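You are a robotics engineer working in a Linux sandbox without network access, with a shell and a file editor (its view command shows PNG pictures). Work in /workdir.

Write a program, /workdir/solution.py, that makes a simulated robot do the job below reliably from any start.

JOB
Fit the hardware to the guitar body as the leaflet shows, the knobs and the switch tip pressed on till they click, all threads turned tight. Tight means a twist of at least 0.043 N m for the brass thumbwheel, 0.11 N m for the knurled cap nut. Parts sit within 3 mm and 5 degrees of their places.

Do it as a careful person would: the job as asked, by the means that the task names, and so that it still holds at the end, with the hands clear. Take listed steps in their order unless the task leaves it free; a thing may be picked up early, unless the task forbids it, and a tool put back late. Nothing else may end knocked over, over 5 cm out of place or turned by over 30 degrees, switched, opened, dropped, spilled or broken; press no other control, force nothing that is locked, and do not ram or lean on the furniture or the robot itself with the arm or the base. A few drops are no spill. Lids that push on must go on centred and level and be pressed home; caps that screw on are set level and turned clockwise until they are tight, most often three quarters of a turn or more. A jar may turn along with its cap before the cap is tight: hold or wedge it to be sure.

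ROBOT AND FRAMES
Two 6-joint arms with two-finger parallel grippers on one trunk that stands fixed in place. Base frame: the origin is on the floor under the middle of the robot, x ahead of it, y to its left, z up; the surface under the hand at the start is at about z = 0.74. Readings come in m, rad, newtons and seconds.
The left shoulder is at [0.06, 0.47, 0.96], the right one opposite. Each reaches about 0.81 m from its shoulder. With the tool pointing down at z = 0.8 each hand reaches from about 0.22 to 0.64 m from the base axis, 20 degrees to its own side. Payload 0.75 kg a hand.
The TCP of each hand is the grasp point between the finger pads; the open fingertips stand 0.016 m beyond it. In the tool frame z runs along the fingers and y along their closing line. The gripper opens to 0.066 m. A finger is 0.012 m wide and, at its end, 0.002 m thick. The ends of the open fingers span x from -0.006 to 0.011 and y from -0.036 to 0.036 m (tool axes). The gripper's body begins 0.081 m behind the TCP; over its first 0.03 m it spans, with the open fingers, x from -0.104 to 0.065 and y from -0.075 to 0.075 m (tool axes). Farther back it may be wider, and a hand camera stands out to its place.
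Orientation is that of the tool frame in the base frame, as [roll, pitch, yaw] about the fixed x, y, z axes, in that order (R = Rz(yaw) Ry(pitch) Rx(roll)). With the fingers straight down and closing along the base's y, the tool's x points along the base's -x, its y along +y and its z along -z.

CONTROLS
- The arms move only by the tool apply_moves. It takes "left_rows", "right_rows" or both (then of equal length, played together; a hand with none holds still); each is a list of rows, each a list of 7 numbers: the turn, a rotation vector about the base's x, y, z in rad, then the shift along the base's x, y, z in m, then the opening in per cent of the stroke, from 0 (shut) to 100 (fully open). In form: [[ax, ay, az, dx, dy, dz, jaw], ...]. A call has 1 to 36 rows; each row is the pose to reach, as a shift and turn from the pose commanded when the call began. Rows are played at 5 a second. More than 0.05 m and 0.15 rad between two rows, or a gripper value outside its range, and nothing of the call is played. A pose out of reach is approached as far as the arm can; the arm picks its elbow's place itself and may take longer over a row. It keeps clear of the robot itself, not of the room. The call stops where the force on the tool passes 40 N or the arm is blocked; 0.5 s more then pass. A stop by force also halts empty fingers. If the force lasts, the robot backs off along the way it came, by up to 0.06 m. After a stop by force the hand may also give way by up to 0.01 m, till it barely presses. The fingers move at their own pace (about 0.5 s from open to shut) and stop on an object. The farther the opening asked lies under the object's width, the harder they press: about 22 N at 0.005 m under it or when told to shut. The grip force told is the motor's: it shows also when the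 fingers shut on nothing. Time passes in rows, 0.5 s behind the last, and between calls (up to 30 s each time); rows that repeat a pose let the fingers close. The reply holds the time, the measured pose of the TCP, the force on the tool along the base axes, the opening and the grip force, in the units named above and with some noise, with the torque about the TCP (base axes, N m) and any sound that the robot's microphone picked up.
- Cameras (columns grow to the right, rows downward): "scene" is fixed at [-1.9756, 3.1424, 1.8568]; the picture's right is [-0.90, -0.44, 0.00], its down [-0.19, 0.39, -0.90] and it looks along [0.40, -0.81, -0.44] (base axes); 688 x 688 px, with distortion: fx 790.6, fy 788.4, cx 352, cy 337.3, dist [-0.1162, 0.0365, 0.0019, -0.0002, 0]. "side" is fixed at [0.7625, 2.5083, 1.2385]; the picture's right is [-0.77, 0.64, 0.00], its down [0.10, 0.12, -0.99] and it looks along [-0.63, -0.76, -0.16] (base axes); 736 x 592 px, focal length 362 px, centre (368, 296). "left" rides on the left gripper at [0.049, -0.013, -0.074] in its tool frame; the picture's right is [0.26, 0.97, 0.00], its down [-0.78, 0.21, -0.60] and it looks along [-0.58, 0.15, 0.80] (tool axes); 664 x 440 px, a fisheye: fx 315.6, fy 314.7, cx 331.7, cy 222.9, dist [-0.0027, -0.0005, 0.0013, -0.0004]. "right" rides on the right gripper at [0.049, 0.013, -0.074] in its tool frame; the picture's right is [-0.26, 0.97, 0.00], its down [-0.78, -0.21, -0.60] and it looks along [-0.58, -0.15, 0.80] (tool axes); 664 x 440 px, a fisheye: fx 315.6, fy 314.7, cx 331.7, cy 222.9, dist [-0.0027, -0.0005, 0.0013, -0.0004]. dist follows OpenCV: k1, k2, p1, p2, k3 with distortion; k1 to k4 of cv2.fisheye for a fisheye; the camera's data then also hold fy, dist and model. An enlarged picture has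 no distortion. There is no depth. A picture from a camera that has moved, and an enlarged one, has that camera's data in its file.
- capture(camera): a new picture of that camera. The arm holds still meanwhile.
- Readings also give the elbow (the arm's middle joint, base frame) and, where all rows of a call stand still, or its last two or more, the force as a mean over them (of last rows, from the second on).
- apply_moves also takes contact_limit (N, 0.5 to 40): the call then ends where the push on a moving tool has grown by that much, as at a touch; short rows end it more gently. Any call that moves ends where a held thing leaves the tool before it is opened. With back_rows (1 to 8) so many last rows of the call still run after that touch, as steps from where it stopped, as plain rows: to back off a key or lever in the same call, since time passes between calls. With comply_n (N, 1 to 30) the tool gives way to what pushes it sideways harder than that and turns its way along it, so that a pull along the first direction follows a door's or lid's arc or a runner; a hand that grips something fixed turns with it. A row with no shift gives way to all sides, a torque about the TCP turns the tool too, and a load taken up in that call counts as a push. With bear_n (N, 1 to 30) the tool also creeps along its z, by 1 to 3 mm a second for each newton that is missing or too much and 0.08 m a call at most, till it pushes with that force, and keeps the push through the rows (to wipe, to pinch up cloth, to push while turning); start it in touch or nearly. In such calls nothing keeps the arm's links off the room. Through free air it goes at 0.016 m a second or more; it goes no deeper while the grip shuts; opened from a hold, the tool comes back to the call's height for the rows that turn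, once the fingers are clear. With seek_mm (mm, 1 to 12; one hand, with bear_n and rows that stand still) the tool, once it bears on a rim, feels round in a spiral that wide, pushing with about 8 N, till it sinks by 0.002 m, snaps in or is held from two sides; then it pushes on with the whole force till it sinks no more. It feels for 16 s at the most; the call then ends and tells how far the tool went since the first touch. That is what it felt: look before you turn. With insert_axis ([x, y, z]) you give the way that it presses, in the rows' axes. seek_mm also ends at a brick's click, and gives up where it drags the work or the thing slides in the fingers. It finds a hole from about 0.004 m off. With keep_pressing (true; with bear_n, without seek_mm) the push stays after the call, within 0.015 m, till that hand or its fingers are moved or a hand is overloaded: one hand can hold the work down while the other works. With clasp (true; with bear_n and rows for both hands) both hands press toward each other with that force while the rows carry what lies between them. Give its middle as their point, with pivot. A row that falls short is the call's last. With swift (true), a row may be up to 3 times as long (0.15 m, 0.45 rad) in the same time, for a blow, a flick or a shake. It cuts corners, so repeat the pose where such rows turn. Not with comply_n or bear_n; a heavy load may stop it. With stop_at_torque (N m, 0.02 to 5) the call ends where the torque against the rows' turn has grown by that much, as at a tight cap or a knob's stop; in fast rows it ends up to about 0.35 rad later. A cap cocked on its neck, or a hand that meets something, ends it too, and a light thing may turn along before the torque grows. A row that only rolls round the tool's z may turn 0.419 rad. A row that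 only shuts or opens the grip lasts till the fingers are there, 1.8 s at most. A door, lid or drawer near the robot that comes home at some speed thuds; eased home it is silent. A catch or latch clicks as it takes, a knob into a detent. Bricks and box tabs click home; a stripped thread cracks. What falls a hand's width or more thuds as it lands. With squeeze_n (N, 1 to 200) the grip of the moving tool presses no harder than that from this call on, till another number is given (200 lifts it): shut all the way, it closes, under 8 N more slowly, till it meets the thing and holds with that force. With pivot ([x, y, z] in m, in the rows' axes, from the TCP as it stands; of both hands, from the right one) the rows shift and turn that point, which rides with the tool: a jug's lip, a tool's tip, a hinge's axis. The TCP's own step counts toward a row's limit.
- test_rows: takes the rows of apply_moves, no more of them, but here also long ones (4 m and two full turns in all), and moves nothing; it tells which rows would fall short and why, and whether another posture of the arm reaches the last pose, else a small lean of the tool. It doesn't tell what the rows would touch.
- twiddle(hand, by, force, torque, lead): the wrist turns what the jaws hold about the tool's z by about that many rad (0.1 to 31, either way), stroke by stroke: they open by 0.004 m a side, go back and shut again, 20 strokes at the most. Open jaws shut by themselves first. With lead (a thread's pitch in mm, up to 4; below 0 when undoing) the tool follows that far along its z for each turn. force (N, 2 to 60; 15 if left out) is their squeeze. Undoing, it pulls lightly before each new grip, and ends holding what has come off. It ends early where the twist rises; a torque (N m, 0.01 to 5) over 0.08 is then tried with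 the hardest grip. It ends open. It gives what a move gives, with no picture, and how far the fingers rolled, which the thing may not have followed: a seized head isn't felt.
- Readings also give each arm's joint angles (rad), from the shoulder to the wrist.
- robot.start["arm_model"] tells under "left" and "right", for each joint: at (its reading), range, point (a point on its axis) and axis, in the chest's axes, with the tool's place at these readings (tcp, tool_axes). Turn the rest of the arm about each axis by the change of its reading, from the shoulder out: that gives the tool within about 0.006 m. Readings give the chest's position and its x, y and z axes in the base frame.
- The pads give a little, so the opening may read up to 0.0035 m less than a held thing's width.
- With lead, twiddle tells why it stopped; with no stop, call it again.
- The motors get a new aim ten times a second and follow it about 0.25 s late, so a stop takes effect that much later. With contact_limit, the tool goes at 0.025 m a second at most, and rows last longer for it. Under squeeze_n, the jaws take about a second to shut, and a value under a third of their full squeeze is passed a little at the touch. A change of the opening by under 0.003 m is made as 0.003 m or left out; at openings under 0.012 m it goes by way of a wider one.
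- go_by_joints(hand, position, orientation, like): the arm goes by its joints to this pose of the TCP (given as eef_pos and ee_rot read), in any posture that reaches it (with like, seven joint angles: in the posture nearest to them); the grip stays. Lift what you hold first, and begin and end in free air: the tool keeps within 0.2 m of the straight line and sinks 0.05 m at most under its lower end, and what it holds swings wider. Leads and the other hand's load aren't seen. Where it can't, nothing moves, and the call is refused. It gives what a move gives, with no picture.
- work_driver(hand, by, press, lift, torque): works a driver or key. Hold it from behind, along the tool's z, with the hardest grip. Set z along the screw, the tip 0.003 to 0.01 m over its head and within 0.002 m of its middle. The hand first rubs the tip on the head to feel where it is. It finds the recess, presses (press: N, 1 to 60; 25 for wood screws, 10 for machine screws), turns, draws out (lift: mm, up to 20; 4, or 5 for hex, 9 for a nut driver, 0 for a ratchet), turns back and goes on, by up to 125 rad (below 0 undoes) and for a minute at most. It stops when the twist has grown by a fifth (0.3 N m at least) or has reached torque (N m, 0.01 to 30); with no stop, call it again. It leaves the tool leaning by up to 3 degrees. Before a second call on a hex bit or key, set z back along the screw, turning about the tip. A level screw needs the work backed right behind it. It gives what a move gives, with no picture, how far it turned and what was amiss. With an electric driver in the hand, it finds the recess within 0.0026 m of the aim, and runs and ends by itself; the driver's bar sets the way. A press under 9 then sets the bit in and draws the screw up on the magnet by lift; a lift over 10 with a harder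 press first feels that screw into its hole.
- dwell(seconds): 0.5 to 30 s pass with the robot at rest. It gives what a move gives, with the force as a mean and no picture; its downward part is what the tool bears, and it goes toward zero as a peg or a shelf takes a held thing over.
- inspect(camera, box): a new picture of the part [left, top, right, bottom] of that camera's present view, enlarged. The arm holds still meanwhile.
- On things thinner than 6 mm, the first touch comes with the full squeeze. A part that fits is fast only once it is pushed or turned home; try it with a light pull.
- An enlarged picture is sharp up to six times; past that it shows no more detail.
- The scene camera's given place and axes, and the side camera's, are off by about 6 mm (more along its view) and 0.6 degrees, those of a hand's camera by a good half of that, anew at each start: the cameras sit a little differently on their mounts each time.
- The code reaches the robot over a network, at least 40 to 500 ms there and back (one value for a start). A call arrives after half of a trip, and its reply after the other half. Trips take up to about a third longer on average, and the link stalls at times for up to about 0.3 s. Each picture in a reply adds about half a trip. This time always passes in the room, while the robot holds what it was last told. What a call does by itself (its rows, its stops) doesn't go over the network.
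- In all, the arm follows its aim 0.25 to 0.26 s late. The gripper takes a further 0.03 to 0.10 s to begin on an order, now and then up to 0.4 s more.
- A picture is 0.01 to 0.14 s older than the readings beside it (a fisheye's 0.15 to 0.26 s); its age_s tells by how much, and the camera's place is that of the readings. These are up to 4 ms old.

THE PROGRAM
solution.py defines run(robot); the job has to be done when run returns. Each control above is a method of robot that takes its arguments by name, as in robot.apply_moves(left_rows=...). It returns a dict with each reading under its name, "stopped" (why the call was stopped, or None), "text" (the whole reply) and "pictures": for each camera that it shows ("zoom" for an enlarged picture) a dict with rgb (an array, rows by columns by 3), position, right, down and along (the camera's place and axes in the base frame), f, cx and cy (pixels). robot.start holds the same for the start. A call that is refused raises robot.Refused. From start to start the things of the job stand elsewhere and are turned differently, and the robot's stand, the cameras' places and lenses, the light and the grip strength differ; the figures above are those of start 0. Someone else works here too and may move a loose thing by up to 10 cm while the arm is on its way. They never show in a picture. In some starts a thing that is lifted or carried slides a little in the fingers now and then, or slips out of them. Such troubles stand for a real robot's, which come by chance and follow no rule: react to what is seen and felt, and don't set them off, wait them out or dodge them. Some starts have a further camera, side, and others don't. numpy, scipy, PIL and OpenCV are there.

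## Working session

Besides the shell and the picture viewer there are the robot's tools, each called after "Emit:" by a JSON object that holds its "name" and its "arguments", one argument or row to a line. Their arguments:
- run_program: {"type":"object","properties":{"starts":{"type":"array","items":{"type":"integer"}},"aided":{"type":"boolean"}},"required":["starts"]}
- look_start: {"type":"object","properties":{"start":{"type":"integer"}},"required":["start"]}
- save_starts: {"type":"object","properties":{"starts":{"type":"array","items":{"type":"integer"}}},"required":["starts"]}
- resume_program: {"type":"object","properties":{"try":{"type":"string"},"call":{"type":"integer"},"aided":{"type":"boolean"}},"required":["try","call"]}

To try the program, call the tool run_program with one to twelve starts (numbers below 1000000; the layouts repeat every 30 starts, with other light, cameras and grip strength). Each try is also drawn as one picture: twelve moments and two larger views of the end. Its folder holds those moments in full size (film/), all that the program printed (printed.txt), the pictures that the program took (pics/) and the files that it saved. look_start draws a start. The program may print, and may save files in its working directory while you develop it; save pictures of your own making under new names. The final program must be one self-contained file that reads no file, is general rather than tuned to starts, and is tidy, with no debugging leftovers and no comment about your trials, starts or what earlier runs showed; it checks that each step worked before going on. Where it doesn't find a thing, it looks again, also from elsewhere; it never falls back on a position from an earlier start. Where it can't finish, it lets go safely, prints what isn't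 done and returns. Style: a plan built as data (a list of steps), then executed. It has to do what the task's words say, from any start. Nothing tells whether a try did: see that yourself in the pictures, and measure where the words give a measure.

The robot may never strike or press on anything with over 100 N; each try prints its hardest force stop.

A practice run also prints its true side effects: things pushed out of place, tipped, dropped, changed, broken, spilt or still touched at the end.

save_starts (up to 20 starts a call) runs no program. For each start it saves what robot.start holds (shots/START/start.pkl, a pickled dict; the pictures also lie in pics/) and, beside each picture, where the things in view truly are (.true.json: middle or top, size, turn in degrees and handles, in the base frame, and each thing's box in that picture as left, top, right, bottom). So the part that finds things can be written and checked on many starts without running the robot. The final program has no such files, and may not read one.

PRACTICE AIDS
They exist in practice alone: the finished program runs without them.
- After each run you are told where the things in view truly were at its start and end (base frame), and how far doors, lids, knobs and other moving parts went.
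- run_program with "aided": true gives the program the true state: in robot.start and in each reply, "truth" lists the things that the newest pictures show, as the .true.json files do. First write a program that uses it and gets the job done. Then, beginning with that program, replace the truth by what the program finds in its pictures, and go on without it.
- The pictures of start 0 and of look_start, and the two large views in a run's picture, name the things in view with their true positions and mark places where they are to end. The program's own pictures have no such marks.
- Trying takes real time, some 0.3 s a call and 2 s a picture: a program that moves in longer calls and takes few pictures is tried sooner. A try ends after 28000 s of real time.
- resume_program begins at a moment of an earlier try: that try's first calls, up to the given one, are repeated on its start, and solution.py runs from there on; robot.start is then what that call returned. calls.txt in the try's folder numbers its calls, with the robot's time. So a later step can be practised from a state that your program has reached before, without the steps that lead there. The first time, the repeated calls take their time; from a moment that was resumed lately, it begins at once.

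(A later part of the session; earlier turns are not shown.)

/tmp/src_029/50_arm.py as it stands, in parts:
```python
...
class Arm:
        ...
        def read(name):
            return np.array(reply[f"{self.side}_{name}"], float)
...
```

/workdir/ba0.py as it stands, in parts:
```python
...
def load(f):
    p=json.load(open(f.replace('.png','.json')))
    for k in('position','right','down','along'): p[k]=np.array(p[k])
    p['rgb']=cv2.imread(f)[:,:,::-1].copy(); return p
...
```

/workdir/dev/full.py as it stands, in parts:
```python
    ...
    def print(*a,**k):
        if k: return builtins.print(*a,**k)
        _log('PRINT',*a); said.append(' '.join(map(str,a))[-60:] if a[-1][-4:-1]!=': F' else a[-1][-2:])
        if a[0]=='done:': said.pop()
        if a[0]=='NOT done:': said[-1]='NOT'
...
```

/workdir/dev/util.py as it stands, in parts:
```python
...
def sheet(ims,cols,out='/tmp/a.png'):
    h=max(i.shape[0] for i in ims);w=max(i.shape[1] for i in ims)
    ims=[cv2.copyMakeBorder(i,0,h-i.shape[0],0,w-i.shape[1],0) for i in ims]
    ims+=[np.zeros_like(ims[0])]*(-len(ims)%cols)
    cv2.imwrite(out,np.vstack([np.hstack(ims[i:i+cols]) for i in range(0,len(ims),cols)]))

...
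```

```bash
cd /workdir; cat src/55_chart.py src/65_scene.py
```

```text
# ---------------------------------------------------------------- the table from above

CELL = 2 * MM
GRID_X, GRID_Y = np.meshgrid(np.arange(0.12, 0.92, CELL), np.arange(-0.74, 0.74, CELL), indexing="ij")
GRID_CORNER = np.array([GRID_X[0, 0], GRID_Y[0, 0]])
CORNERS = np.array([(1, 1), (-1, 1), (-1, -1), (1, -1)])
BOARD_OUTLINE = CORNERS * (72, 58) * MM
BOARD_HEIGHT = 10 * MM
IN_ZONE = (abs(GRID_Y) < 0.62) & (GRID_X > 0.16) & (GRID_X < 0.9)


def cells_of(points):
    """Row and column of the cells under points, kept within the grid."""
    index = np.round((np.asarray(points)[..., :2] - GRID_CORNER) / CELL).astype(int)
    return tuple(np.moveaxis(np.clip(index, 0, np.array(GRID_X.shape) - 1), -1, 0))


def painted(layer, polygon, value=1, corner=GRID_CORNER):
    """Fill a polygon on a layer whose first cell lies at the corner."""
    points = np.round((polygon[:, 1::-1] - corner[::-1]) / CELL * 16).astype(np.int32)
    return cv2.fillPoly(layer, [points], value, shift=4)


def footprint(polygon, margin=0.0):
    return grown(painted(np.zeros(GRID_X.shape, np.uint8), polygon), margin) > 0


def grown(layer, margin):
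    size = 2 * int(round(margin / CELL)) + 1
    return cv2.dilate(layer, cv2.getStructuringElement(cv2.MORPH_ELLIPSE, (size, size)))


def shadow(solid):
    """The outline of a convex solid from above."""
    return solid[cv2.convexHull(np.float32(solid[:, :2]), returnPoints=False).ravel(), :2]


def hidden_by(part):
    """The cells that a part covers in pictures from above and a little aside."""
    return footprint(shadow(part.solid), 3 * MM + part.kind.height / 3)


def placed(outline, frame):
    return outline @ frame[:2, :2].T + frame[:2, 3]


class Chart:
    """How much of each colour pictures show a little above each cell. body holds the guitar's cells."""

    def __init__(self, pictures, body):
        points = np.dstack([GRID_X, GRID_Y, TABLE_Z + BOARD_HEIGHT + body * BODY_HEIGHT]).reshape(-1, 3)
        total = np.zeros(GRID_X.shape, np.float32)
        self.shares = {colour: total.copy() for colour in COLOURS}
        for picture in pictures:
            seen, pixels = picture.sight(points)
            rays = picture.camera[:3, 3] - points
            past_body = points + rays * (BODY_HEIGHT - BOARD_HEIGHT) / rays[:, 2:]
            seen &= body.ravel() | ~body[cells_of(past_body)]
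            distance = np.linalg.norm(rays, axis=1)
            weight = np.float32(seen * (0.3 / distance) ** 6).reshape(total.shape)
            total += weight
            smooth = cv2.GaussianBlur(picture.image, (0, 0), 0.7)
            for colour, share in colour_shares(smooth, picture.cloth).items():
                self.shares[colour] += weight * picture.colours(pixels.reshape(*total.shape, 2), share)
        self.seen = total > 0.01
        for share in self.shares.values():
            share *= self.seen / (total + 1e-9)

    def matches(self, colours, outline, yaws, free, gap, stride=1, seen=0.8):
        """Places on free cells where colours fill an outline and end there: rows of merit, x, y, yaw."""
        layer = np.dstack([sum(self.shares[colour] for colour in colours), np.float32(self.seen)])
        blur = max(3, int(np.ptp(outline, axis=0).min() / 3 / CELL))
        likely = free & (cv2.blur(layer[..., 0], (blur, blur)) > 0.3)
        centres = np.argwhere(likely[::stride, ::stride])[:30000] * stride
        if not len(centres):
            return np.zeros((0, 4))
        count = int((np.linalg.norm(outline, axis=1).max() + gap) / CELL) + 5
        inside = painted(np.zeros((2 * count + 1,) * 2, np.uint8), outline, 1, np.full(2, -count * CELL))
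        probes = [np.argwhere(mask) - count
                  for mask in (inside, grown(inside, gap + 6 * MM) - grown(inside, gap))]
        probes = [np.random.default_rng(0).permutation(cells)[:160 * stride] for cells in probes]
        merits = []
        for yaw in yaws:
            means = []
            for cells, least in zip(probes, (seen, seen / 2)):
                spots = np.float32(centres[:, None] + placed(cells, flat_pose(0, 0, 0, yaw)))
                share, known = cv2.remap(layer, spots[..., 1], spots[..., 0], cv2.INTER_NEAREST).mean(1).T
                means.append(share / np.maximum(known, least))
            merits.append(means[0] - means[1])
        rows = np.c_[np.max(merits, 0), GRID_CORNER + CELL * centres, np.take(yaws, np.argmax(merits, 0))]
        return rows[np.argsort(-rows[:, 0])]

    def parts(self, kinds, floor, free):
        """The parts of some kinds that look alike, on the free cells."""
        found, free = [], free.copy()
        yellow = self.shares["gold"] + self.shares["board"] + self.shares["cream"]
        rows = [(*row, kind) for kind in kinds for row in self.matches(
            kind.colours, shadow(kind.solid), [0] if kind.round else around(60)[:30], free, kind.height / 5)]
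        for merit, x, y, yaw, kind in sorted(rows, key=lambda row: -row[0]):
            if merit > (0.3 if kind.round else 0.5) and free[cells_of((x, y))]:
                part = Part(kind, flat_pose(x, y, floor[cells_of((x, y))], yaw), merit)
                if BRIDGE in kinds:     # it is told from the tailpiece by its brass saddles
                    part.kind = BRIDGE if yellow[footprint(shadow(part.solid))].mean() > 0.15 else TAILPIECE
                found.append(part)
                free &= ~hidden_by(part)
        return found

    def foreign(self, known):
        """The cells of things that are too big or too far out to be parts, apart from known ones."""
        strange = np.uint8((self.shares["cloth"] < 0.3) & ~known)
        strange = cv2.morphologyEx(strange, cv2.MORPH_OPEN, np.ones((7, 7), np.uint8))
        _, labels, sizes, _ = cv2.connectedComponentsWithStats(strange)
        big = sizes[labels, cv2.CC_STAT_AREA] * CELL ** 2 > 0.015
        return (strange > 0) & (big | np.isin(labels, labels[~IN_ZONE]))


# ---------------------------------------------------------------- what lies where

PEGS = np.array([(x, y, 0) for x in (-45, 0, 45) for y in (-30, 0, 30) if x or y]) * MM
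PEG_RADIUS, PEG_HEIGHT = 7 * MM, 6 * MM
# How high a foreign thing is taken to be: the deck between the arms, their feet, or else a wall.
WALL_Z = 2.0
FOREIGN_Z = np.where(GRID_X > 0.22, WALL_Z, np.where(abs(GRID_Y) < 0.35, 0.845, 1.04))
TABLE_MIDDLE = np.array([0.45, 0, TABLE_Z])
HAND_RADIUS = 0.14


def inward(tool):
    return unit((TABLE_MIDDLE - tool[:3, 3]) * (1, 1, 0))


def cylinder(foot, radius, height):
    return np.vstack([circle(foot + Z * z, radius, around(12)) for z in (0, height)])


class Scene:
    """The guitar with its fitted parts, the peg board, the loose parts and what else is in the way."""

    def __init__(self, tracker):
        self.tracker = tracker
        self.board = None
        self.loose = []
        self.missing = None     # a kind of part that is being searched for high and low
        self.foreign = np.zeros(GRID_X.shape, bool)
        self.leeway = np.ones(GRID_X.shape)     # each cell's distance from the walls

    @property
    def guitar(self):
        return self.tracker.guitar

    def off_walls(self, tool):
        """A tool pose moved away from the walls until the hand can turn about there."""
        leeway = self.leeway[cells_of(carry(tool, [0 * Z, -WRIST_LENGTH * Z]))].min()
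        return pose(inward(tool) * max(0, HAND_RADIUS - leeway)) @ tool

    def floor(self):
        """The height at each cell of what a part would rest on."""
        floor = np.full(GRID_X.shape, TABLE_Z)
        if self.board is not None:
            floor[footprint(placed(BOARD_OUTLINE, self.board))] = TABLE_Z + BOARD_HEIGHT
        floor[footprint(placed(BODY_OUTLINE, self.guitar))] = TABLE_Z + BODY_HEIGHT
        return floor - self.cavities(-2 * MM) * CAVITY_DEPTH

    def cavities(self, margin):
        return np.any([footprint(placed(place[:2] + (CAVITY_HALF + margin) * CORNERS, self.guitar))
                       for place in CAVITIES.values()], 0)

    def pegs(self):
        return [] if self.board is None else list(carry(raised(self.board, BOARD_HEIGHT), PEGS))

    def fixtures(self):
        """Convex solids of all that stands on the guitar."""
        solids = [cylinder(pin.place, pin.base_radius, pin.base_height) for pin in PINS.values()]
        solids += [solid for pin in PINS.values() for solid in pin_solids(pin)]
        solids += [part.envelope for part in self.tracker.fitted]
        return [carry(self.guitar, solid) for solid in solids]

    def heights(self, without=None):
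        """The height at each cell of the highest thing there."""
        heights = self.floor()
        solids = [part.envelope for part in self.loose if part is not without] + self.fixtures()
        solids += [cylinder(peg, PEG_RADIUS, PEG_HEIGHT) for peg in self.pegs()]
        for solid in sorted(solids, key=lambda solid: solid[:, 2].max()):
            painted(heights, shadow(solid), solid[:, 2].max())
        return np.maximum(heights, self.foreign * FOREIGN_Z)

    def floors_at(self, part):
        """The heights that a part near this place may rest on, the likeliest first."""
        floor = self.floor()
        under = footprint(shadow(part.solid), 2 * MM)
        floors = [floor[cells_of(part.middle)], *np.unique(floor[under])]
        for peg in self.pegs():
            if norm((peg - part.middle)[:2]) < PEG_RADIUS + part.kind.half_length:
                floors.insert(0 if part.kind is WHEEL else len(floors), peg[2] + PEG_HEIGHT)
        props = [solid for solid in self.fixtures() if (footprint(shadow(solid)) & under).any()]
        floors += [solid[:, 2].max() for solid in props[:1]]
        foot = part.solid[:, 2].min()
        if foot > floors[0] + 3 * MM and min(abs(foot - floors)) > 1.5 * MM:
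            floors.insert(0, foot)
        return list(dict.fromkeys(floors))

    def in_fitted(self, part):
        """Whether a part would lie within one that is fitted already."""
        solids = [carry(self.guitar, fitted.solid) for fitted in self.tracker.fitted]
        return any(part.middle[2] < solid[:, 2].max() and footprint(shadow(solid))[cells_of(part.middle)]
                   for solid in solids)

    def enter(self, part):
        """Note a loose part, instead of those that were thought to lie where it does."""
        under = footprint(shadow(part.solid), 2 * MM)
        self.loose = [other for other in self.loose if not under[cells_of(other.middle)]] + [part]

    def strike(self, part):
        self.loose = [other for other in self.loose if other is not part]

    def forget(self, place):
        """Strike out the loose parts at a place."""
        self.loose = [part for part in self.loose if norm((part.middle - place)[:2]) > 12 * MM]

    def plain_cells(self, rim, gap):
        """Cells off the guitar's glossy rim, by one margin, and away from what stands on it, by another."""
        body = footprint(placed(BODY_OUTLINE, self.guitar))
        plain = IN_ZONE & ~(body & (grown(np.uint8(~body), rim) > 0))
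        for solid in self.fixtures():
            plain &= ~footprint(shadow(solid), gap)
        return plain & (grown(np.uint8(self.foreign), 8 * MM) == 0)

    def parts_on(self, chart):
        """The loose parts that a chart shows, big ones first, and faint signs of a kind that is missing."""
        floor, found, taken = self.floor(), [], np.zeros(GRID_X.shape, bool)
        plain, fitted = self.plain_cells(18 * MM, 9 * MM), [part.kind for part in self.tracker.fitted]
        for kinds in LOOKALIKES:
            kinds = [kind for kind in kinds if fitted.count(kind) < kind.count]
            free = self.plain_cells(3 * MM, 3 * MM) if self.missing in kinds else plain
            if any(kind.colours == ["black"] for kind in kinds):
                free = free & ~self.cavities(12 * MM)
            for part in chart.parts(kinds, floor, free & ~taken):
                if self.missing in kinds and not (part.kind is self.missing and plain[cells_of(part.middle)]):
                    part = Part(self.missing, part.frame, 0.6 * part.merit)
                found.append(part)
                taken |= hidden_by(part)
        return found

    def update(self, pictures, complete=False):
        """Take in wide pictures. Complete ones show the whole table."""
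        body = footprint(placed(BODY_OUTLINE, self.guitar))
        chart = Chart(pictures, body)
        for merit, x, y, yaw in chart.matches(["board"], BOARD_OUTLINE, around(120)[:60],
                                              IN_ZONE & ~body, 2 * MM, 2, 0.9)[:1]:
            if merit > 0.7:
                self.board = flat_pose(x, y, TABLE_Z, yaw)
        if complete:
            self.foreign = chart.foreign(grown(np.uint8(self.floor() > TABLE_Z), 20 * MM) > 0)
            self.leeway = CELL * cv2.distanceTransform(
                np.uint8(self.foreign * FOREIGN_Z < WALL_Z), cv2.DIST_L2, 5)
        found = self.parts_on(chart)
        unseen = grown(np.uint8(~chart.seen), 8 * MM)

        def near(old, new, share):
            return norm((old.middle - new.middle)[:2]) < share * old.kind.half_length + 5 * MM

        def best_known(new):
            same = [old for old in self.loose if old.kind is new.kind and near(old, new, 0.5)]
            return max([new] + same, key=lambda part: part.merit + 0.3 * (part.tilt > 50 * DEG))

        self.loose = [best_known(new) for new in found] + [
            old for old in self.loose
            if unseen[cells_of(old.middle)] and not any(near(old, new, 1) for new in found)]
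```

```bash
cd /workdir; cat src/36_colour.py src/37_recognise.py; cat dev/util.py | head -80; ls runs/030_start328/pics/*.png | sed 's/.*\///' | tr '\n' ' ' | cut -c1-2500
```

```text
# ---------------------------------------------------------------- colours
# A tone is the logarithm of green, of red over green and of blue over green, less the cloth's.

COLOURS = {"cloth": (0, 0, 0), "cream": (0.65, 0.28, -0.01), "chrome": (0.6, 0.245, 0.11),
           "black": (-0.58, 0.25, 0.125), "gold": (0.3, 0.46, -0.63), "board": (0.3, 0.44, -0.21),
           "body": (0.03, 0.66, -0.15), "flank": (-0.45, 0.81, -0.6)}
TONE_SCALE = np.array([0.3, 0.06, 0.06], np.float32)


def tones(rgb):
    red, green, blue = np.moveaxis(np.log(rgb + 4), -1, 0)
    return np.stack([green, red - green, blue - green], -1)


def cloth_tone(picture):
    """The tone of the cloth, which is the greenest thing on the table."""
    x, y = np.meshgrid(np.arange(0.22, 0.75, 0.01), np.arange(-0.55, 0.55, 0.01))
    seen, pixels = picture.sight(np.c_[x.ravel(), y.ravel(), np.full(x.size, TABLE_Z)])
    samples = tones(picture.colours(pixels[seen][None], cv2.GaussianBlur(picture.image, (0, 0), 1.5))[0])
    return np.median(samples[samples[:, 1] < np.percentile(samples[:, 1], 15) + 0.12], 0)


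def colour_shares(rgb, cloth):
    """For each of the COLOURS, how much every pixel looks like it."""
    scaled = (tones(rgb) - cloth) / TONE_SCALE
    likeness = np.array([1 / (1 + ((scaled - np.float32(tone) / TONE_SCALE) ** 2).sum(-1))
                         for tone in COLOURS.values()], np.float32)
    likeness *= likeness * likeness
    return dict(zip(COLOURS, likeness / likeness.sum(0)))


# ---------------------------------------------------------------- parts in close pictures

def colour_match(picture, part):
    """How much of what is in view of a part has its colours."""
    solid = part.solid[::3]
    seen, pixels = picture.sight(np.vstack([part.middle + share * (solid - part.middle)
                                            for share in (0.3, 0.55, 0.8)]))
    if not seen.any():
        return 0.0
    shares = colour_shares(picture.colours(pixels[seen][None])[0], picture.cloth)
    return float(sum(shares[colour] for colour in part.kind.colours).mean())


def refined(picture, part, spread, axes=np.eye(4), reaches=(6, 4, 3, 2, 1.5, 1)):
    """A part fitted to a picture. spread holds the doubts of its place and its turn in the given axes."""
    to_camera = inverse(picture.camera)
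    start = to_camera @ part.frame
    fit = fit_edges(picture, part.kind.edges, start, start, spread_of(*spread, to_camera @ axes),
                    reaches, faint=2.0)
    fixed = spread_of(0.01 * MM, 0.01 * DEG)
    outline, marks = (fit_edges(picture, edges_at, fit.frame, fit.frame, fixed, [1], faint)
                      for edges_at, faint in ((part.kind.outline, 2.0), (part.kind.marks, 3.5)))
    part = Part(part.kind, picture.camera @ fit.frame)
    part.merit = outline.share * min(1, outline.matched / 15)
    if marks.matched + marks.missed:
        part.merit += (0.6 if part.kind.round else 1.0) * (marks.share - 0.5)
    part.merit *= min(1, 0.2 + 2.5 * colour_match(picture, part))
    return part


def slid(picture, part, edges_at, reach):
    """A part moved, level and within reach, to where its edges fit a picture best."""
    seen = inverse(picture.camera) @ part.frame
    middle = carry(seen, part.kind.middle)
    swing, merit = best_shift(picture, edges_at(seen).seen_from(seen), reach / norm(middle), 6.0)
    eye, ray = picture.camera[:3, 3], picture.camera[:3, :3] @ swing @ middle
    shift = eye + ray * (part.middle[2] - eye[2]) / ray[2] - part.middle
    return Part(part.kind, pose(shift) @ part.frame, merit)


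def settled(picture, part, uneven=0.0):
    """A part fitted to a picture as resting on a floor, which may be uneven by some height."""
    rolls = part.kind.round and part.lying
    tilt = 15 * DEG if uneven else 3 * DEG if rolls else 0.7 * DEG
    part = refined(picture, part, ((4 * MM, 4 * MM, (0.7 if part.kind.round else 1.3) * MM + uneven / 2),
                                   (tilt, tilt, 12 * DEG if rolls else 4 * DEG)))
    part.merit -= 0.12 * bool(uneven)
    return part


def likelihood(part):
    return part.merit + (0.06 if part.kind.round else 0.12) * (part.tilt < 5 * DEG)


def fits_near(picture, kind, near, floors, reach):
    """Parts of a kind fitted to a picture within reach of another part, resting on each of the floors."""
    trials = [Part(kind, kind.resting(near.middle, rotation, floors[0]))
              for rotation in kind.attitudes(yaw_of(near.frame), len(floors) > 1)]
    trials = ([slid(picture, trials[0], kind.outline, reach)]
              + sorted((slid(picture, trial, kind.edges, reach) for trial in trials),
                       key=lambda trial: -trial.merit - 1.0 * (trial.tilt < DEG))[:5])
    for trial in trials:
        ray = trial.middle - picture.camera[:3, 3]
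        for floor in floors:
            yield settled(picture, Part(kind, pose(ray * (floor - floors[0]) / ray[2]) @ trial.frame))
        if len(floors) > 1:
            yield settled(picture, trial, np.ptp(floors))


def readings(picture, guess, floors):
    """What may lie near a guess in a close picture, on one of the floors: the likeliest parts."""
    kinds = next(kinds for kinds in LOOKALIKES if guess.kind in kinds)
    found = [part for kind in kinds for part in fits_near(picture, kind, guess, floors, 10 * MM)]
    best = max(found, key=likelihood)
    if not best.kind.round and best.merit < 1.2:
        found += [part for near in [best] + best.shifted()
                  for part in fits_near(picture, guess.kind, near, floors, 5 * MM)]
    for part in found:
        part.merit -= 0.15 * (part.kind is not guess.kind and not part.kind.round)
    return sorted(found, key=likelihood)[::-1]


def agreed(pictures, parts):
    """The one of several parts that fits all the pictures best."""
    def checked(part):
        fits = [refined(picture, part, (1 * MM, 3 * DEG), reaches=(4, 3, 2, 1)) for picture in pictures]
        middle = np.mean([fit.middle for fit in fits], 0)
        step = np.mean([difference(fit.frame, part.frame) for fit in fits], 0)
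        scatter = max(norm(fit.middle - middle) for fit in fits)
        return Part(part.kind, nudged(part.frame, step), np.mean([fit.merit for fit in fits]) - 30 * scatter)

    return max(map(checked, parts), key=likelihood)


def in_hand(picture, part, tool):
    """A held part fitted to a picture, allowing for its having slid or swung in the fingers."""
    steady = refined(picture, part, ((1 * MM, 0.4 * MM, 1.3 * MM), np.array([0.7, 3, 0.7]) * DEG), tool)
    if steady.merit > (0.8 if part.kind.round else 1.1):
        return steady
    pinch = carry(tool, (PAD_X, 0, FINGER_TIP - 4 * MM))
    swung = [part.seen_from(pose(pinch) @ pose(rotation=turn(tool[:3, 1] * swing * DEG)) @ pose(-pinch))
             for swing in (0, 7, -7, 15, -15)]
    trials = [slid(picture, Part(trial.kind, raised(trial.frame, -drop * MM)), trial.kind.edges, 1.5 * MM)
              for trial in swung + part.shifted() for drop in (-3, 0, 3, 6)]
    moved = [refined(picture, trial, ((1.5 * MM, 0.4 * MM, 2.5 * MM), np.array([1, 6, 1]) * DEG), tool)
             for trial in sorted(trials, key=lambda trial: -trial.merit)[:3]]
    return max([steady] + moved, key=lambda fit: fit.merit + 0.1 * (fit is steady))


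import pickle, json, glob, os, sys, time
for _f in sorted(glob.glob('/workdir/src/*.py')): exec(compile(open(_f).read(),_f,'exec'))
np.set_printoptions(suppress=True,linewidth=170,precision=3)
def loadlog(run):
    L=pickle.load(open(f'/workdir/runs/{run}/log.pkl','rb'))
    files={}
    for f in sorted(glob.glob(f'/workdir/runs/{run}/pics/*.png'),key=lambda f:int(os.path.basename(f).split('_')[0])):
        files.setdefault(f.split('_')[-1][:-4],[]).append(f)
    cnt={}
    for name,kw,r in L:
        for k,p in r.get('pictures',{}).items():
            i=cnt.get(k,0); cnt[k]=i+1
            if i<len(files.get(k,[])): p['file']=files[k][i]
    return L
def withrgb(p):
    p=dict(p); p['rgb']=cv2.imread(p['file'])[:,:,::-1]; return p
def campose(p): return pose(p['position'],Rotation.from_matrix(np.array([p['right'],p['down'],p['along']]).T).as_matrix())
def readpose(r,h): return pose(r[h+'_eef_pos'],Rotation.from_euler('xyz',r[h+'_ee_rot']).as_matrix())
def overlay(pic,items=(),sc=1,rot=True,text=None,rad=14):
    im=cv2.resize(np.clip(pic.image[:,:,::-1],0,255).astype(np.uint8),None,fx=sc,fy=sc,interpolation=cv2.INTER_CUBIC if sc>1 else cv2.INTER_AREA)
    for uv,col in items:
        for u in uv:
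            if np.abs(u).max()<5000: cv2.circle(im,tuple(np.round(((u+.5)*sc-.5)*16).astype(int).tolist()),rad,col,-1,cv2.LINE_AA,4)
    if rot: im=np.ascontiguousarray(im[::-1,::-1])
    if text: cv2.putText(im,text,(4,14),0,.45,(0,255,255),1,cv2.LINE_AA)
    return im
def edge_overlay(pic,edges,frame,**kw):
    keep,px,_=project_edges(pic,edges.seen_from(frame))
    return overlay(pic,[(px[keep],(0,255,0)),(px[~keep],(255,0,0))],**kw)
def sheet(ims,cols,out='/tmp/a.png'):
    h=max(i.shape[0] for i in ims);w=max(i.shape[1] for i in ims)
    ims=[cv2.copyMakeBorder(i,0,h-i.shape[0],0,w-i.shape[1],0) for i in ims]
    ims+=[np.zeros_like(ims[0])]*(-len(ims)%cols)
    cv2.imwrite(out,np.vstack([np.hstack(ims[i:i+cols]) for i in range(0,len(ims),cols)]))

def shots(run):
    L=loadlog(run); out=[]
    for i,(n,a,r) in enumerate(L):
        if n=='note' and a[0]=='picture':
            j=i-1
            while L[j][0]=='note': j-=1
            r=L[j][2]; d=dict(a[1]); d.update(run=run,i=j,data=r['pictures'].get('zoom') or r['pictures'][d['side']],truth=r.get('truth')); out.append(d)
    return out
def aspicture(d,fingers=True):
    return Picture(withrgb(d['data']),d['camera'],[carry(inverse(d['mount']),s) for s in finger_solids(d['width'])] if fingers else [])

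KINDS={k.name:k for ks in LOOKALIKES for k in ks}
def lp(d): return d and Part(KINDS[d[0]],d[1],d[2])
def shot(run,call):
    d=[s for s in shots(run) if s['call']==call][0]; p=aspicture(d); p.cloth=d['cloth']; return d,p
def part_overlay(p,part,**kw):
    f=inverse(p.camera)@part.frame
    return edge_overlay(p,part.kind.edges(f),f,**kw)
def restore(run,i):
    s=pickle.load(open(f'/workdir/runs/{run}/state{i}.pkl','rb'))
    S=s['start']
    for p in S['pictures'].values(): p['rgb']=np.zeros((440,664,3))
    class R: start=S; Refused=Exception
    b=Bench(R)
    for k,d in s['arms'].items(): b.arms[k].__dict__.update(d)
    b.arm=b.arms.get(s['arm']); b.tracker.__dict__.update(s['tr']); b.scene.__dict__.update(s['scene']); b.__dict__.update(s['bench'])
    b.tracker.fitted=[lp(p) for p in s['fitted']]; b.scene.loose=[lp(p) for p in s['loose']]
    return b
def arm_at(b,L,s):
    a=b.arms[s['side']]; j=s['i']
    while 'right_eef_pos' not in L[j][2]: j-=1
    a.note(L[j][2]); a.mount=s['mount']; a.cloth=s['cloth']; return a
def gtrue(s):
    G=[t for t in s['truth'] or [] if t['name']=='guitar body']
    if G: G=G[0]; return flat_pose(G['centre'][0],G['centre'][1],.782,np.radians(G['yaw']+90))@pose((.003,-.018,0))
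000_left.png 000_right.png 000_scene.png 000_side.png 003_left.png 007_right.png 011_right.png 015_zoom.png 019_zoom.png 022_zoom.png 029_zoom.png 033_zoom.png 036_zoom.png 041_left.png 045_left.png 048_left.png 052_left.png 055_left.png 059_right.png 063_right.png 066_right.png 070_right.png 073_right.png 078_zoom.png 083_zoom.png 093_zoom.png 1002_right.png 1005_right.png 1008_right.png 1011_right.png 1014_right.png 1017_right.png 1024_zoom.png 1027_zoom.png 1030_right.png 1033_right.png 1036_right.png 1039_right.png 1042_right.png 1047_zoom.png 1048_zoom.png 1052_zoom.png 1053_zoom.png 1057_zoom.png 1058_zoom.png 1063_zoom.png 1067_left.png 1070_left.png 1073_left.png 1076_left.png 1079_left.png 1082_left.png 1085_left.png 1088_right.png 108_zoom.png 1091_right.png 1094_right.png 1097_right.png 1100_right.png 1103_right.png 1106_right.png 1113_zoom.png 1116_zoom.png 1119_right.png 1122_right.png 1126_right.png 1129_right.png 1132_right.png 1137_zoom.png 1138_zoom.png 1142_zoom.png 1143_zoom.png 1147_zoom.png 1148_zoom.png 1152_zoom.png 1156_left.png 1159_left.png 1162_left.png 1165_left.png 1168_left.png 1171_left.png 1174_left.png 1177_right.png 1180_right.png 1183_right.png 1186_right.png 1189_right.png 1193_right.png 1196_right.png 126_right.png 129_zoom.png 133_zoom.png 135_zoom.png 143_zoom.png 148_zoom.png 149_zoom.png 164_zoom.png 205_zoom.png 206_zoom.png 211_zoom.png 218_zoom.png 223_zoom.png 224_zoom.png 233_zoom.png 274_zoom.png 275_zoom.png 281_zoom.png 288_zoom.png 292_zoom.png 293_zoom.png 308_zoom.png 309_zoom.png 314_zoom.png 320_zoom.png 324_zoom.png 325_zoom.png 339_zoom.png 340_zoom.png 345_zoom.png 349_zoom.png 354_zoom.png 358_zoom.png 364_zoom.png 368_zoom.png 369_zoom.png 384_zoom.png 429_zoom.png 431_zoom.png 435_zoom.png 442_zoom.png 446_zoom.png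 447_zoom.png 463_zoom.png 522_zoom.png 523_zoom.png 527_left.png 530_left.png 533_left.png 536_left.png 539_left.png 542_left.png 545_left.png 549_right.png 552_right.png 555_right.png 558_right.png 561_right.png 564_right.png 567_right.png 574_zoom.png 577_zoom.png 580_right.png 583_right.png 586_right.png 590_right.png 593_right.png 598_zoom.png 599_zoom.png 603_zoom.png 604_zoom.png 608_zoom.png 609_zoom.png 613_zoom.png 617_left.png 621_left.png 624_left.png 627_left.png 630_left.png 633_left.png 636_left.png 639_right.png 642_right.png 645_right.png 648_right.png 651_right.png 654_right.png 657_right.png 665_zoom.png 668_zoom.png 671_right.png 674_right.png 677_right.png 680_right.
```

```bash
cd /workdir; cat > t77.py <<'EOF'
exec(open('dev/util.py').read())
d='runs/030_start328/pics/'
ims=[]
for n in ['003_left','041_left','045_left','048_left','052_left','055_left','527_left','530_left','533_left']:
    ims.append(cv2.imread(d+n+'.png')[::-1,::-1].copy()); cv2.putText(ims[-1],n,(4,14),0,.5,(0,255,255),1)
sheet(ims,3)
print(json.load(open(d+'041_left.json')))
EOF
python3 t77.py
```

```text
{'position': [0.2646, 0.3956, 1.0834], 'right': [-0.18, 0.9723, 0.1491], 'down': [0.9118, 0.108, 0.3962], 'along': [0.3691, 0.2073, -0.906], 'f': 315.6, 'cx': 331.7, 'cy': 222.9, 'fy': 314.7, 'dist': [-0.0027, -0.0005, 0.0013, -0.0004], 'model': 'fisheye', 'age_s': 0.213}
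```

View /tmp/a.png

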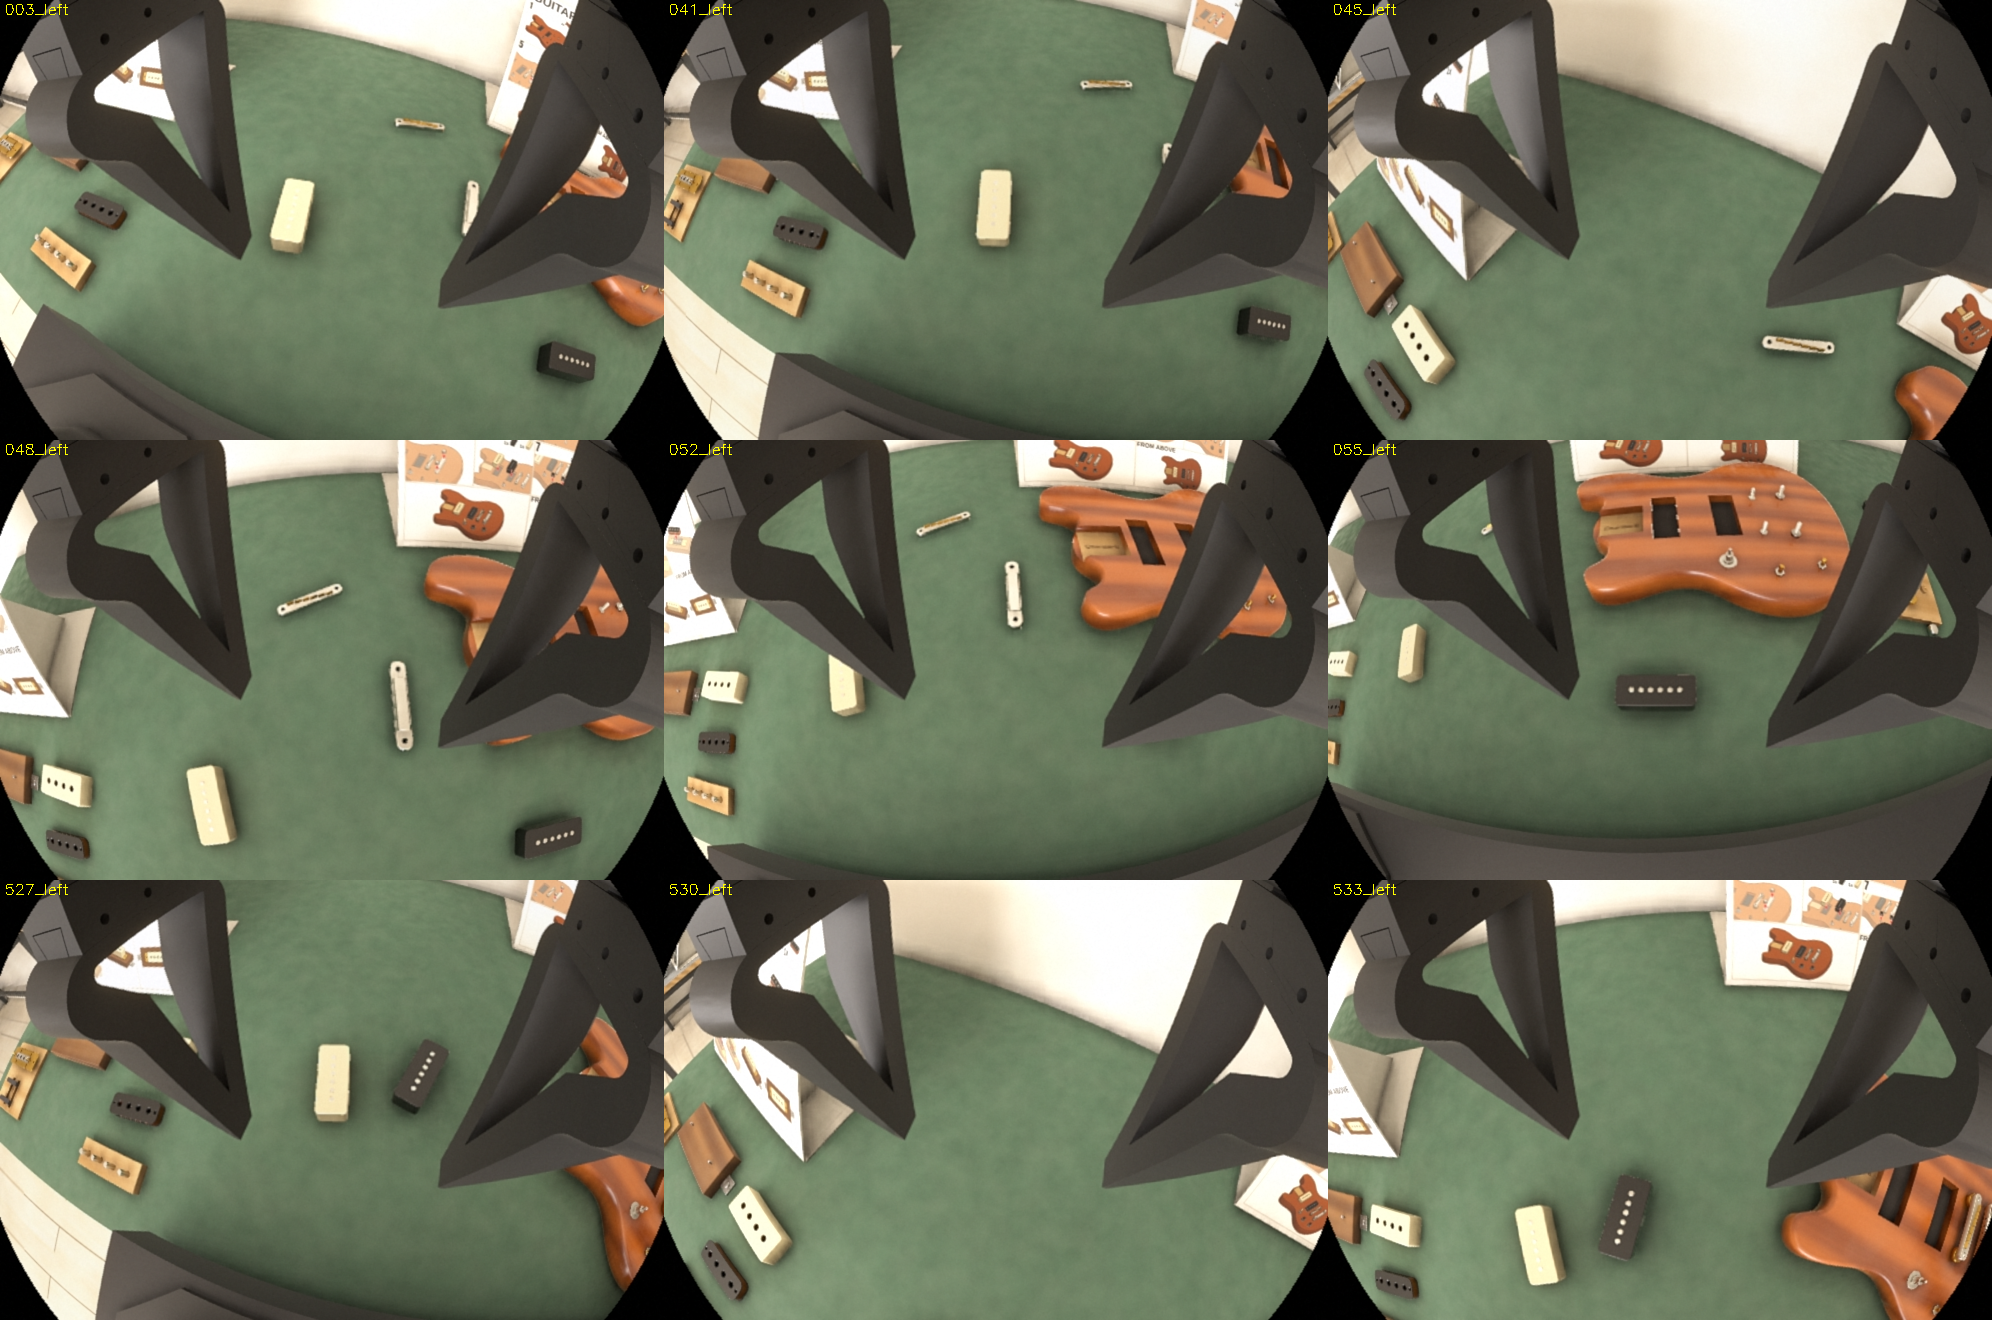

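```bash
cd /workdir; cat src/20_hand.py src/60_world.py; sed -n 1,135p src/50_arm.py
```

```text
# ---------------------------------------------------------------- the hand and its camera

FINGER_TIP, PAD_X = 15 * MM, 3 * MM
FINGER_SOLIDS = [np.array(corners) * MM for corners in (
    [(-1, 0, 15), (9, 0, 15), (9, 2, 15), (-30, 8, -58), (-30, 16, -58), (16, 17, -22),
     (21, 4, -38), (21, 24, -42)],
    [(27, 5, -45), (27, 26, -45), (27, 5, -57), (27, 28, -59), (15, 5, -64), (15, 36, -64),
     (-30, 8, -66), (-30, 36, -66), (21, 4, -38), (21, 24, -40)])]


def finger_solids(width):
    """Convex pieces of both fingers in the tool frame."""
    return [(solid + Y * width / 2) * (1, side, 1) for side in (1, -1) for solid in FINGER_SOLIDS]


def finger_points(width):
    """Points all over both fingers in the tool frame."""
    up, across, out, side = np.meshgrid(np.r_[0:40:4, 40:81:8], np.linspace(0, 1, 5), (0, 0.5, 1), (1, -1))
    x = -1 - 0.4 * up + across * (10 + 0.6 * up)
    return np.stack([x, side * (width / 2 / MM + out * (2 + 0.4 * up)), 15 - up], -1).reshape(-1, 3) * MM


BODY_POINTS = np.vstack(
    [np.stack(np.meshgrid(np.linspace(-104, 65, 12), np.linspace(-75, 75, 11), -81), -1).reshape(-1, 3),
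     circle((49, 0, -68), 22, around(10))]
    + [circle((0, 0, z), 60, around(16)) for z in (-130, -170, -210, -240)]) * MM


def leaning(place, lean, azimuth, heel=0.0):
    """A tool pose whose fingers point forward along an azimuth by the lean, and to its left by the heel."""
    return pose(place, turn(Z * azimuth) @ turn(X * heel) @ turn(-Y * lean) @ DOWN)


def finger_edges(width):
    """The finger edges that stand out against the table in the hand's camera."""
    dim = (-0.3, -1, 0)
    out = NO_EDGES
    for side in (1, -1):
        def at(x, y, z):
            return x * MM, side * (y * MM + width / 2), z * MM
        out += line_edges(at(-0.99, 0, 14.49), at(-13.94, 3.64, -21), -X, 10, dim, 0.05)
        out += line_edges(at(-0.99, 0, 14.49), at(8.9, 0, 14.55), Z, 6, dim, 0.2)
        out += line_edges(at(8.9, 2.02, 14.55), at(14.5, 14.8, -13.9), (1, side, 0), 10, dim, 0.06)
    return out


def calibrate_mount(picture, mount, width):
    """The camera's true place on the hand, from where the fingers appear in its picture."""
    edges = finger_edges(width)
    seen = edges.seen_from(inverse(mount))
    _, _, normals = project_edges(picture, seen)
    grid = np.arange(-10, 11) * MM
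    shifts = np.stack(np.meshgrid(grid, grid, grid), -1).reshape(-1, 3)
    spots = picture.pixels((seen.points[:, None] + shifts).reshape(-1, 3)).reshape(len(normals), -1, 2)
    smooth = cv2.GaussianBlur(picture.image[..., 1], (0, 0), 2)
    slope = (picture.colours(spots + normals[:, None], smooth)
             - picture.colours(spots - normals[:, None], smooth)) / 2
    start = pose(shifts[np.minimum(abs(slope), 5).sum(0).argmax()]) @ inverse(mount)
    fit = fit_edges(picture, lambda frame: edges, start, inverse(mount),
                    spread_of(3 * MM, 0.35 * DEG), (4, 2, 2), faint=3.0)
    return inverse(fit.frame)


# ---------------------------------------------------------------- where the guitar and the hands are

JOINT_DOUBT = np.array([13, 5, 8, 40, 18, 45, 3, 3, 2]) * 1e-3
TOOL_DOUBT = spread_of(0.8 * MM, 0.3 * DEG)


def guitar_stamps(stride):
    """For each yaw, a coarse pattern that is positive on the body's wood and negative beside it."""
    count = int(0.27 / CELL / stride) * stride
    corner = np.full(2, -count * CELL)
    stamp = painted(np.zeros((2 * count + 1,) * 2, np.float32), BODY_OUTLINE, 1, corner)
    stamp = 2 * stamp - grown(stamp, 30 * MM)
    for place in CAVITIES.values():
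        painted(stamp, place[:2] + CAVITY_HALF * CORNERS, -4, corner)
    stamp = cv2.blur(stamp, (stride, stride))
    return [(yaw, cv2.warpAffine(stamp, cv2.getRotationMatrix2D((count, count), yaw / DEG, 1),
                                 stamp.shape)[::stride, ::stride]) for yaw in around(72)]


def guitar_guesses(picture, stride=4):
    """Rough places of the guitar, each with its pose in the camera frame, the likeliest first.

    They allow for the camera being tilted from where it is thought to be."""
    shares = colour_shares(cv2.GaussianBlur(picture.image, (0, 0), 1.5), picture.cloth)
    wood = 2 * shares["body"] + shares["flank"] - 1
    x, y = GRID_X[::stride, ::stride], GRID_Y[::stride, ::stride]
    cells = np.c_[x.ravel(), y.ravel(), np.full(x.size, TABLE_Z + BODY_HEIGHT)]
    stamps, guesses = guitar_stamps(stride), []
    for tilt in product(np.array([-4, 0, 4]) * DEG, np.array([-5, -2.5, 0, 2.5, 5]) * DEG):
        camera = nudged(picture.camera, np.r_[0, 0, 0, tilt, 0])
        seen, pixels = picture.sight(carry(picture.camera @ inverse(camera), cells))
        layer = picture.colours(pixels.reshape(*x.shape, 2), wood) * seen.reshape(x.shape)
        for yaw, stamp in stamps:
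            merits = cv2.filter2D(layer, -1, stamp, borderType=cv2.BORDER_CONSTANT)
            place = np.r_[cells[merits.argmax(), :2], yaw]
            guesses.append((merits.max(), place, inverse(camera) @ Tracker.frame_at(place)))
    return [guess[1:] for guess in sorted(guesses, key=lambda guess: -guess[0])]


class Tracker:
    """A Kalman filter for the guitar's place and both arms' joint errors, fed by pictures."""

    def __init__(self, arms):
        self.arms = arms
        self.place = np.zeros(3)
        self.spread = np.diag(np.r_[np.ones(3), JOINT_DOUBT, JOINT_DOUBT] ** 2)
        self.fitted = []

    @staticmethod
    def frame_at(place):
        return flat_pose(place[0], place[1], TABLE_Z + BODY_HEIGHT, place[2])

    @property
    def guitar(self):
        return self.frame_at(self.place)

    def loosen(self, shift, angle):
        """Allow for the guitar having moved by about this much."""
        self.spread[:3, :3] += np.diag([shift, shift, angle]) ** 2

    def restart(self, place):
        """Forget where the guitar was, for a rough new place."""
        self.place = np.array(place, float)
        self.spread[:3], self.spread[:, :3] = 0, 0
        self.loosen(20 * MM, 5 * DEG)

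    def forecast(self, arm):
        """The guitar's expected pose in an arm's camera, its slope in the state and its spread."""
        first = 3 + 9 * self.arms.index(arm)

        def seen(step):
            tool = nudged(arm.tool_with(arm.errors + step[3:12]), step[12:])
            return inverse(tool @ arm.mount) @ self.frame_at(self.place + step[:3])

        expected = seen(np.zeros(18))
        slopes = np.array([difference(seen(1e-5 * e), expected) for e in np.eye(18)]).T / 1e-5
        slope = np.zeros((6, 21))
        slope[:, :3], slope[:, first:first + 9] = slopes[:, :3], slopes[:, 3:12]
        spread = slope @ self.spread @ slope.T + slopes[:, 12:] @ TOOL_DOUBT @ slopes[:, 12:].T
        return expected, slope, spread

    def edges(self, frame):
        return guitar_edges(frame, self.fitted)

    def observe(self, arm, picture, guess=None):
        """Find the guitar in a picture. Returns its pose as this arm sees it now, or None."""
        expected, slope, spread = self.forecast(arm)
        span = 2.5 * np.sqrt(np.trace(spread[:2, :2]) / 2) / norm(expected[:3, 3])
        if guess is None:
            fit = lock_on(picture, self.edges, expected, expected, spread,
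                          np.clip(span, 1.5 * DEG, 7.5 * DEG))
        else:
            fit = lock_on(picture, self.edges, guess, expected, spread, 3 * DEG)
        if fit.share < 0.62 or fit.matched < (15 if span < 2 * DEG else 30):
            return None
        gain = self.spread @ slope.T @ np.linalg.inv(spread)
        step = gain @ difference(fit.frame, expected)
        left = np.linalg.inv(np.linalg.inv(spread) + fit.information)
        self.spread -= gain @ (spread - left) @ gain.T
        self.place += step[:3]
        for i, other in enumerate(self.arms):
            other.errors += step[3 + 9 * i:12 + 9 * i]
        return arm.camera @ fit.frame


# ---------------------------------------------------------------- moving an arm

STROKE = 66 * MM
UPPER_ARM, FOREARM, WRIST_LENGTH = 0.306, 0.3, 0.2
LOWEST_ELBOW = 0.053
JOINT_MARGIN = np.array([0.1, 0.015, 0.1, 0.1, 0.1, 0.1])
TRAVEL_WRIST_Z = 1.09
FRICTION_LAG = np.array([4.8, 12.8, 7.0, 2.2, 1.6, 5.2]) * 1e-3
STIFFNESS = np.array([50, 265, 225, 20, 50, 10])     # of the joints, in N m for each rad
READY_JOINTS = np.array([0.0, 0.3, 1.4, 0.0, 1.4, 0.0])


def rows_between(start, end):
    """Poses from one command to the next in steps that a row may take."""
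    step = difference(end, start)
    only_rolls = norm(step[:3]) < 0.2 * MM and angle_between(start[:3, 2], end[:3, 2]) < 0.002
    count = int(max(norm(step[:3]) / 0.048, norm(step[3:]) / (0.41 if only_rolls else 0.145))) + 1
    return [nudged(start, step * (i + 1) / count) for i in range(count)]


class Arm:
    """One arm. Its poses are true ones, as far as the learnt joint errors tell them."""

    def __init__(self, robot, side):
        self.robot, self.side = robot, side
        self.mirror = 1 if side == "right" else -1
        start = robot.start
        self.chain = Chain(start["arm_model"][side],
                           pose(start["chest position"], np.transpose(start["chest axes"])))
        self.errors = np.array([0, 5, -17, 0, 0, 0, 0, 0, 0]) * 1e-3
        self.bias = np.zeros(6)
        self.jaw = STROKE
        self.command, self.held, self.cloth = None, None, None
        self.off_walls = lambda tool: tool
        self.heard = ""
        self.note(start)
        data = start["pictures"][side]
        self.lens = Lens(data)
        camera = pose(data["position"], from_axes(data["right"], data["down"], data["along"]))
        self.mount = inverse(self.reading) @ camera

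    def note(self, reply):
        """Take in the readings of a reply."""
        def read(name):
            return np.array(reply[f"{self.side}_{name}"], float)
        self.reply = reply
        self.reading = pose(read("eef_pos"), Rotation.from_euler("xyz", read("ee_rot")).as_matrix())
        self.joints = self.chain.solve(self.reading, read("joint angles")[MOVING_JOINTS])[0]
        self.width, self.force = float(read("gripper_width")), read("ft_force")
        self.heard += "".join(line for line in reply["text"].splitlines() if "heard" in line)
        return reply

    @property
    def clicked(self):
        return "snap" in self.heard or "click" in self.heard

    def tool_with(self, errors):
        return pose(errors[6:]) @ self.chain.forward(self.joints + errors[:6])

    @property
    def tool(self):
        return self.tool_with(self.errors)

    @property
    def camera(self):
        return self.tool @ self.mount

    @property
    def shoulder(self):
        return self.chain.shoulder + self.errors[6:]

    def bearing(self, place):
        """The azimuth of a place from the shoulder."""
        return float(np.arctan2(*(place[:2] - self.shoulder[:2])[::-1]))

    def spare_reach(self, target):
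        """How much farther out the wrist could go than a pose needs it to."""
        wrist = carry(target, -WRIST_LENGTH * Z) - self.shoulder
        elbow = max(LOWEST_ELBOW, wrist[2] * UPPER_ARM / (UPPER_ARM + FOREARM))
        spans = np.array([UPPER_ARM, FOREARM]) ** 2 - np.array([elbow, wrist[2] - elbow]) ** 2
        return np.sqrt(np.maximum(spans, 0)).sum() - norm(wrist[:2])

    def reaches(self, target, spare=0.0):
        """Whether the arm gets down to a pose with some reach and travel of each joint to spare."""
        high = self.joints_for(self.above(target)) if self.spare_reach(target) > spare else None
        low = None if high is None else self.joints_for(target, high)
        return low is not None and self.chain.allows(np.array([high, low]), JOINT_MARGIN)

    def fingertips_at(self, place, azimuth):
        """The most upright pose with reach to spare that has the fingertips at a place."""
        tools = [leaning(place, lean * DEG, azimuth) @ pose((-4 * MM, 0, -FINGER_TIP))
                 for lean in (0, 10, 20, 30)]
        return next((tool for tool in tools if self.reaches(tool, 15 * MM)), tools[-1])

    def drawn_in(self, target, spare=3 * MM):
        """A pose moved level toward the shoulder as far as it lies out of reach."""
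        wrist = carry(target, -WRIST_LENGTH * Z) - self.shoulder
        return pose(unit(wrist * (1, 1, 0)) * min(0, self.spare_reach(target) - spare)) @ target

    def above(self, target):
        """The pose over a target from which the hand can swing about without touching anything."""
        lift = TRAVEL_WRIST_Z - carry(target, -WRIST_LENGTH * Z)[2]
        return self.drawn_in(self.off_walls(self.drawn_in(raised(target, max(0, lift)))))

    def joints_for(self, target, near=None):
        """The joint readings at which the tool is at the target, or None if it is out of reach.

        Of the wrist's two postures it takes the one nearer to the given readings."""
        if self.spare_reach(target) < -2 * MM:
            return None
        rough = self.seed(target) if near is None else near + self.errors[:6]
        joints, miss = self.chain.solve(pose(-self.errors[6:]) @ target, rough)
        if abs(wrap(joints[3] - rough[3])) > np.pi / 2:
            joints[3:] = joints[3] + np.pi, -joints[4], joints[5] + np.pi
        middle = np.zeros(6) if near is None else rough
        return middle + wrap(joints - middle) - self.errors[:6] if miss < 1e-4 else None

    def seed(self, target):
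        """Rough joint angles for a pose, with the elbow up and the wrist not flipped."""
        wrist = carry(target, -WRIST_LENGTH * Z) - self.chain.shoulder
        joints = READY_JOINTS.copy()
        joints[0] = np.arctan2(wrist[1], wrist[0])
        joints[5] = np.clip(wrap(joints[0] - np.arctan2(-target[0, 1], target[1, 1])), -3, 3)
        return joints

    def sag(self, joints):
        """How far gravity bends each joint away from its command."""
        tool, axes, points = self.chain.links(joints)
        elbow, wrist, hand = ((np.cross(place - points, -Z) * axes).sum(1)
                              for place in (points[2], points[4], carry(tool, -0.09 * Z)))
        return np.array([0, 6 + 59 * elbow[1] - 33 * wrist[1] + 36 * hand[1],
                         43 * wrist[2] - 4 * hand[2] - 0.8, 95 * hand[3], 64 * hand[4], 0]) * 1e-3

    def aim(self, joints, direction):
        """The command that brings the joints to these readings when they come in a direction."""
```

Emit:
{"name": "save_starts", "arguments": {
  "starts": [328]
}}

```text
shots/328: start.pkl, pics/000_scene.true.json, pics/000_right.true.json, pics/000_left.true.json, pics/000_side.true.json
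```

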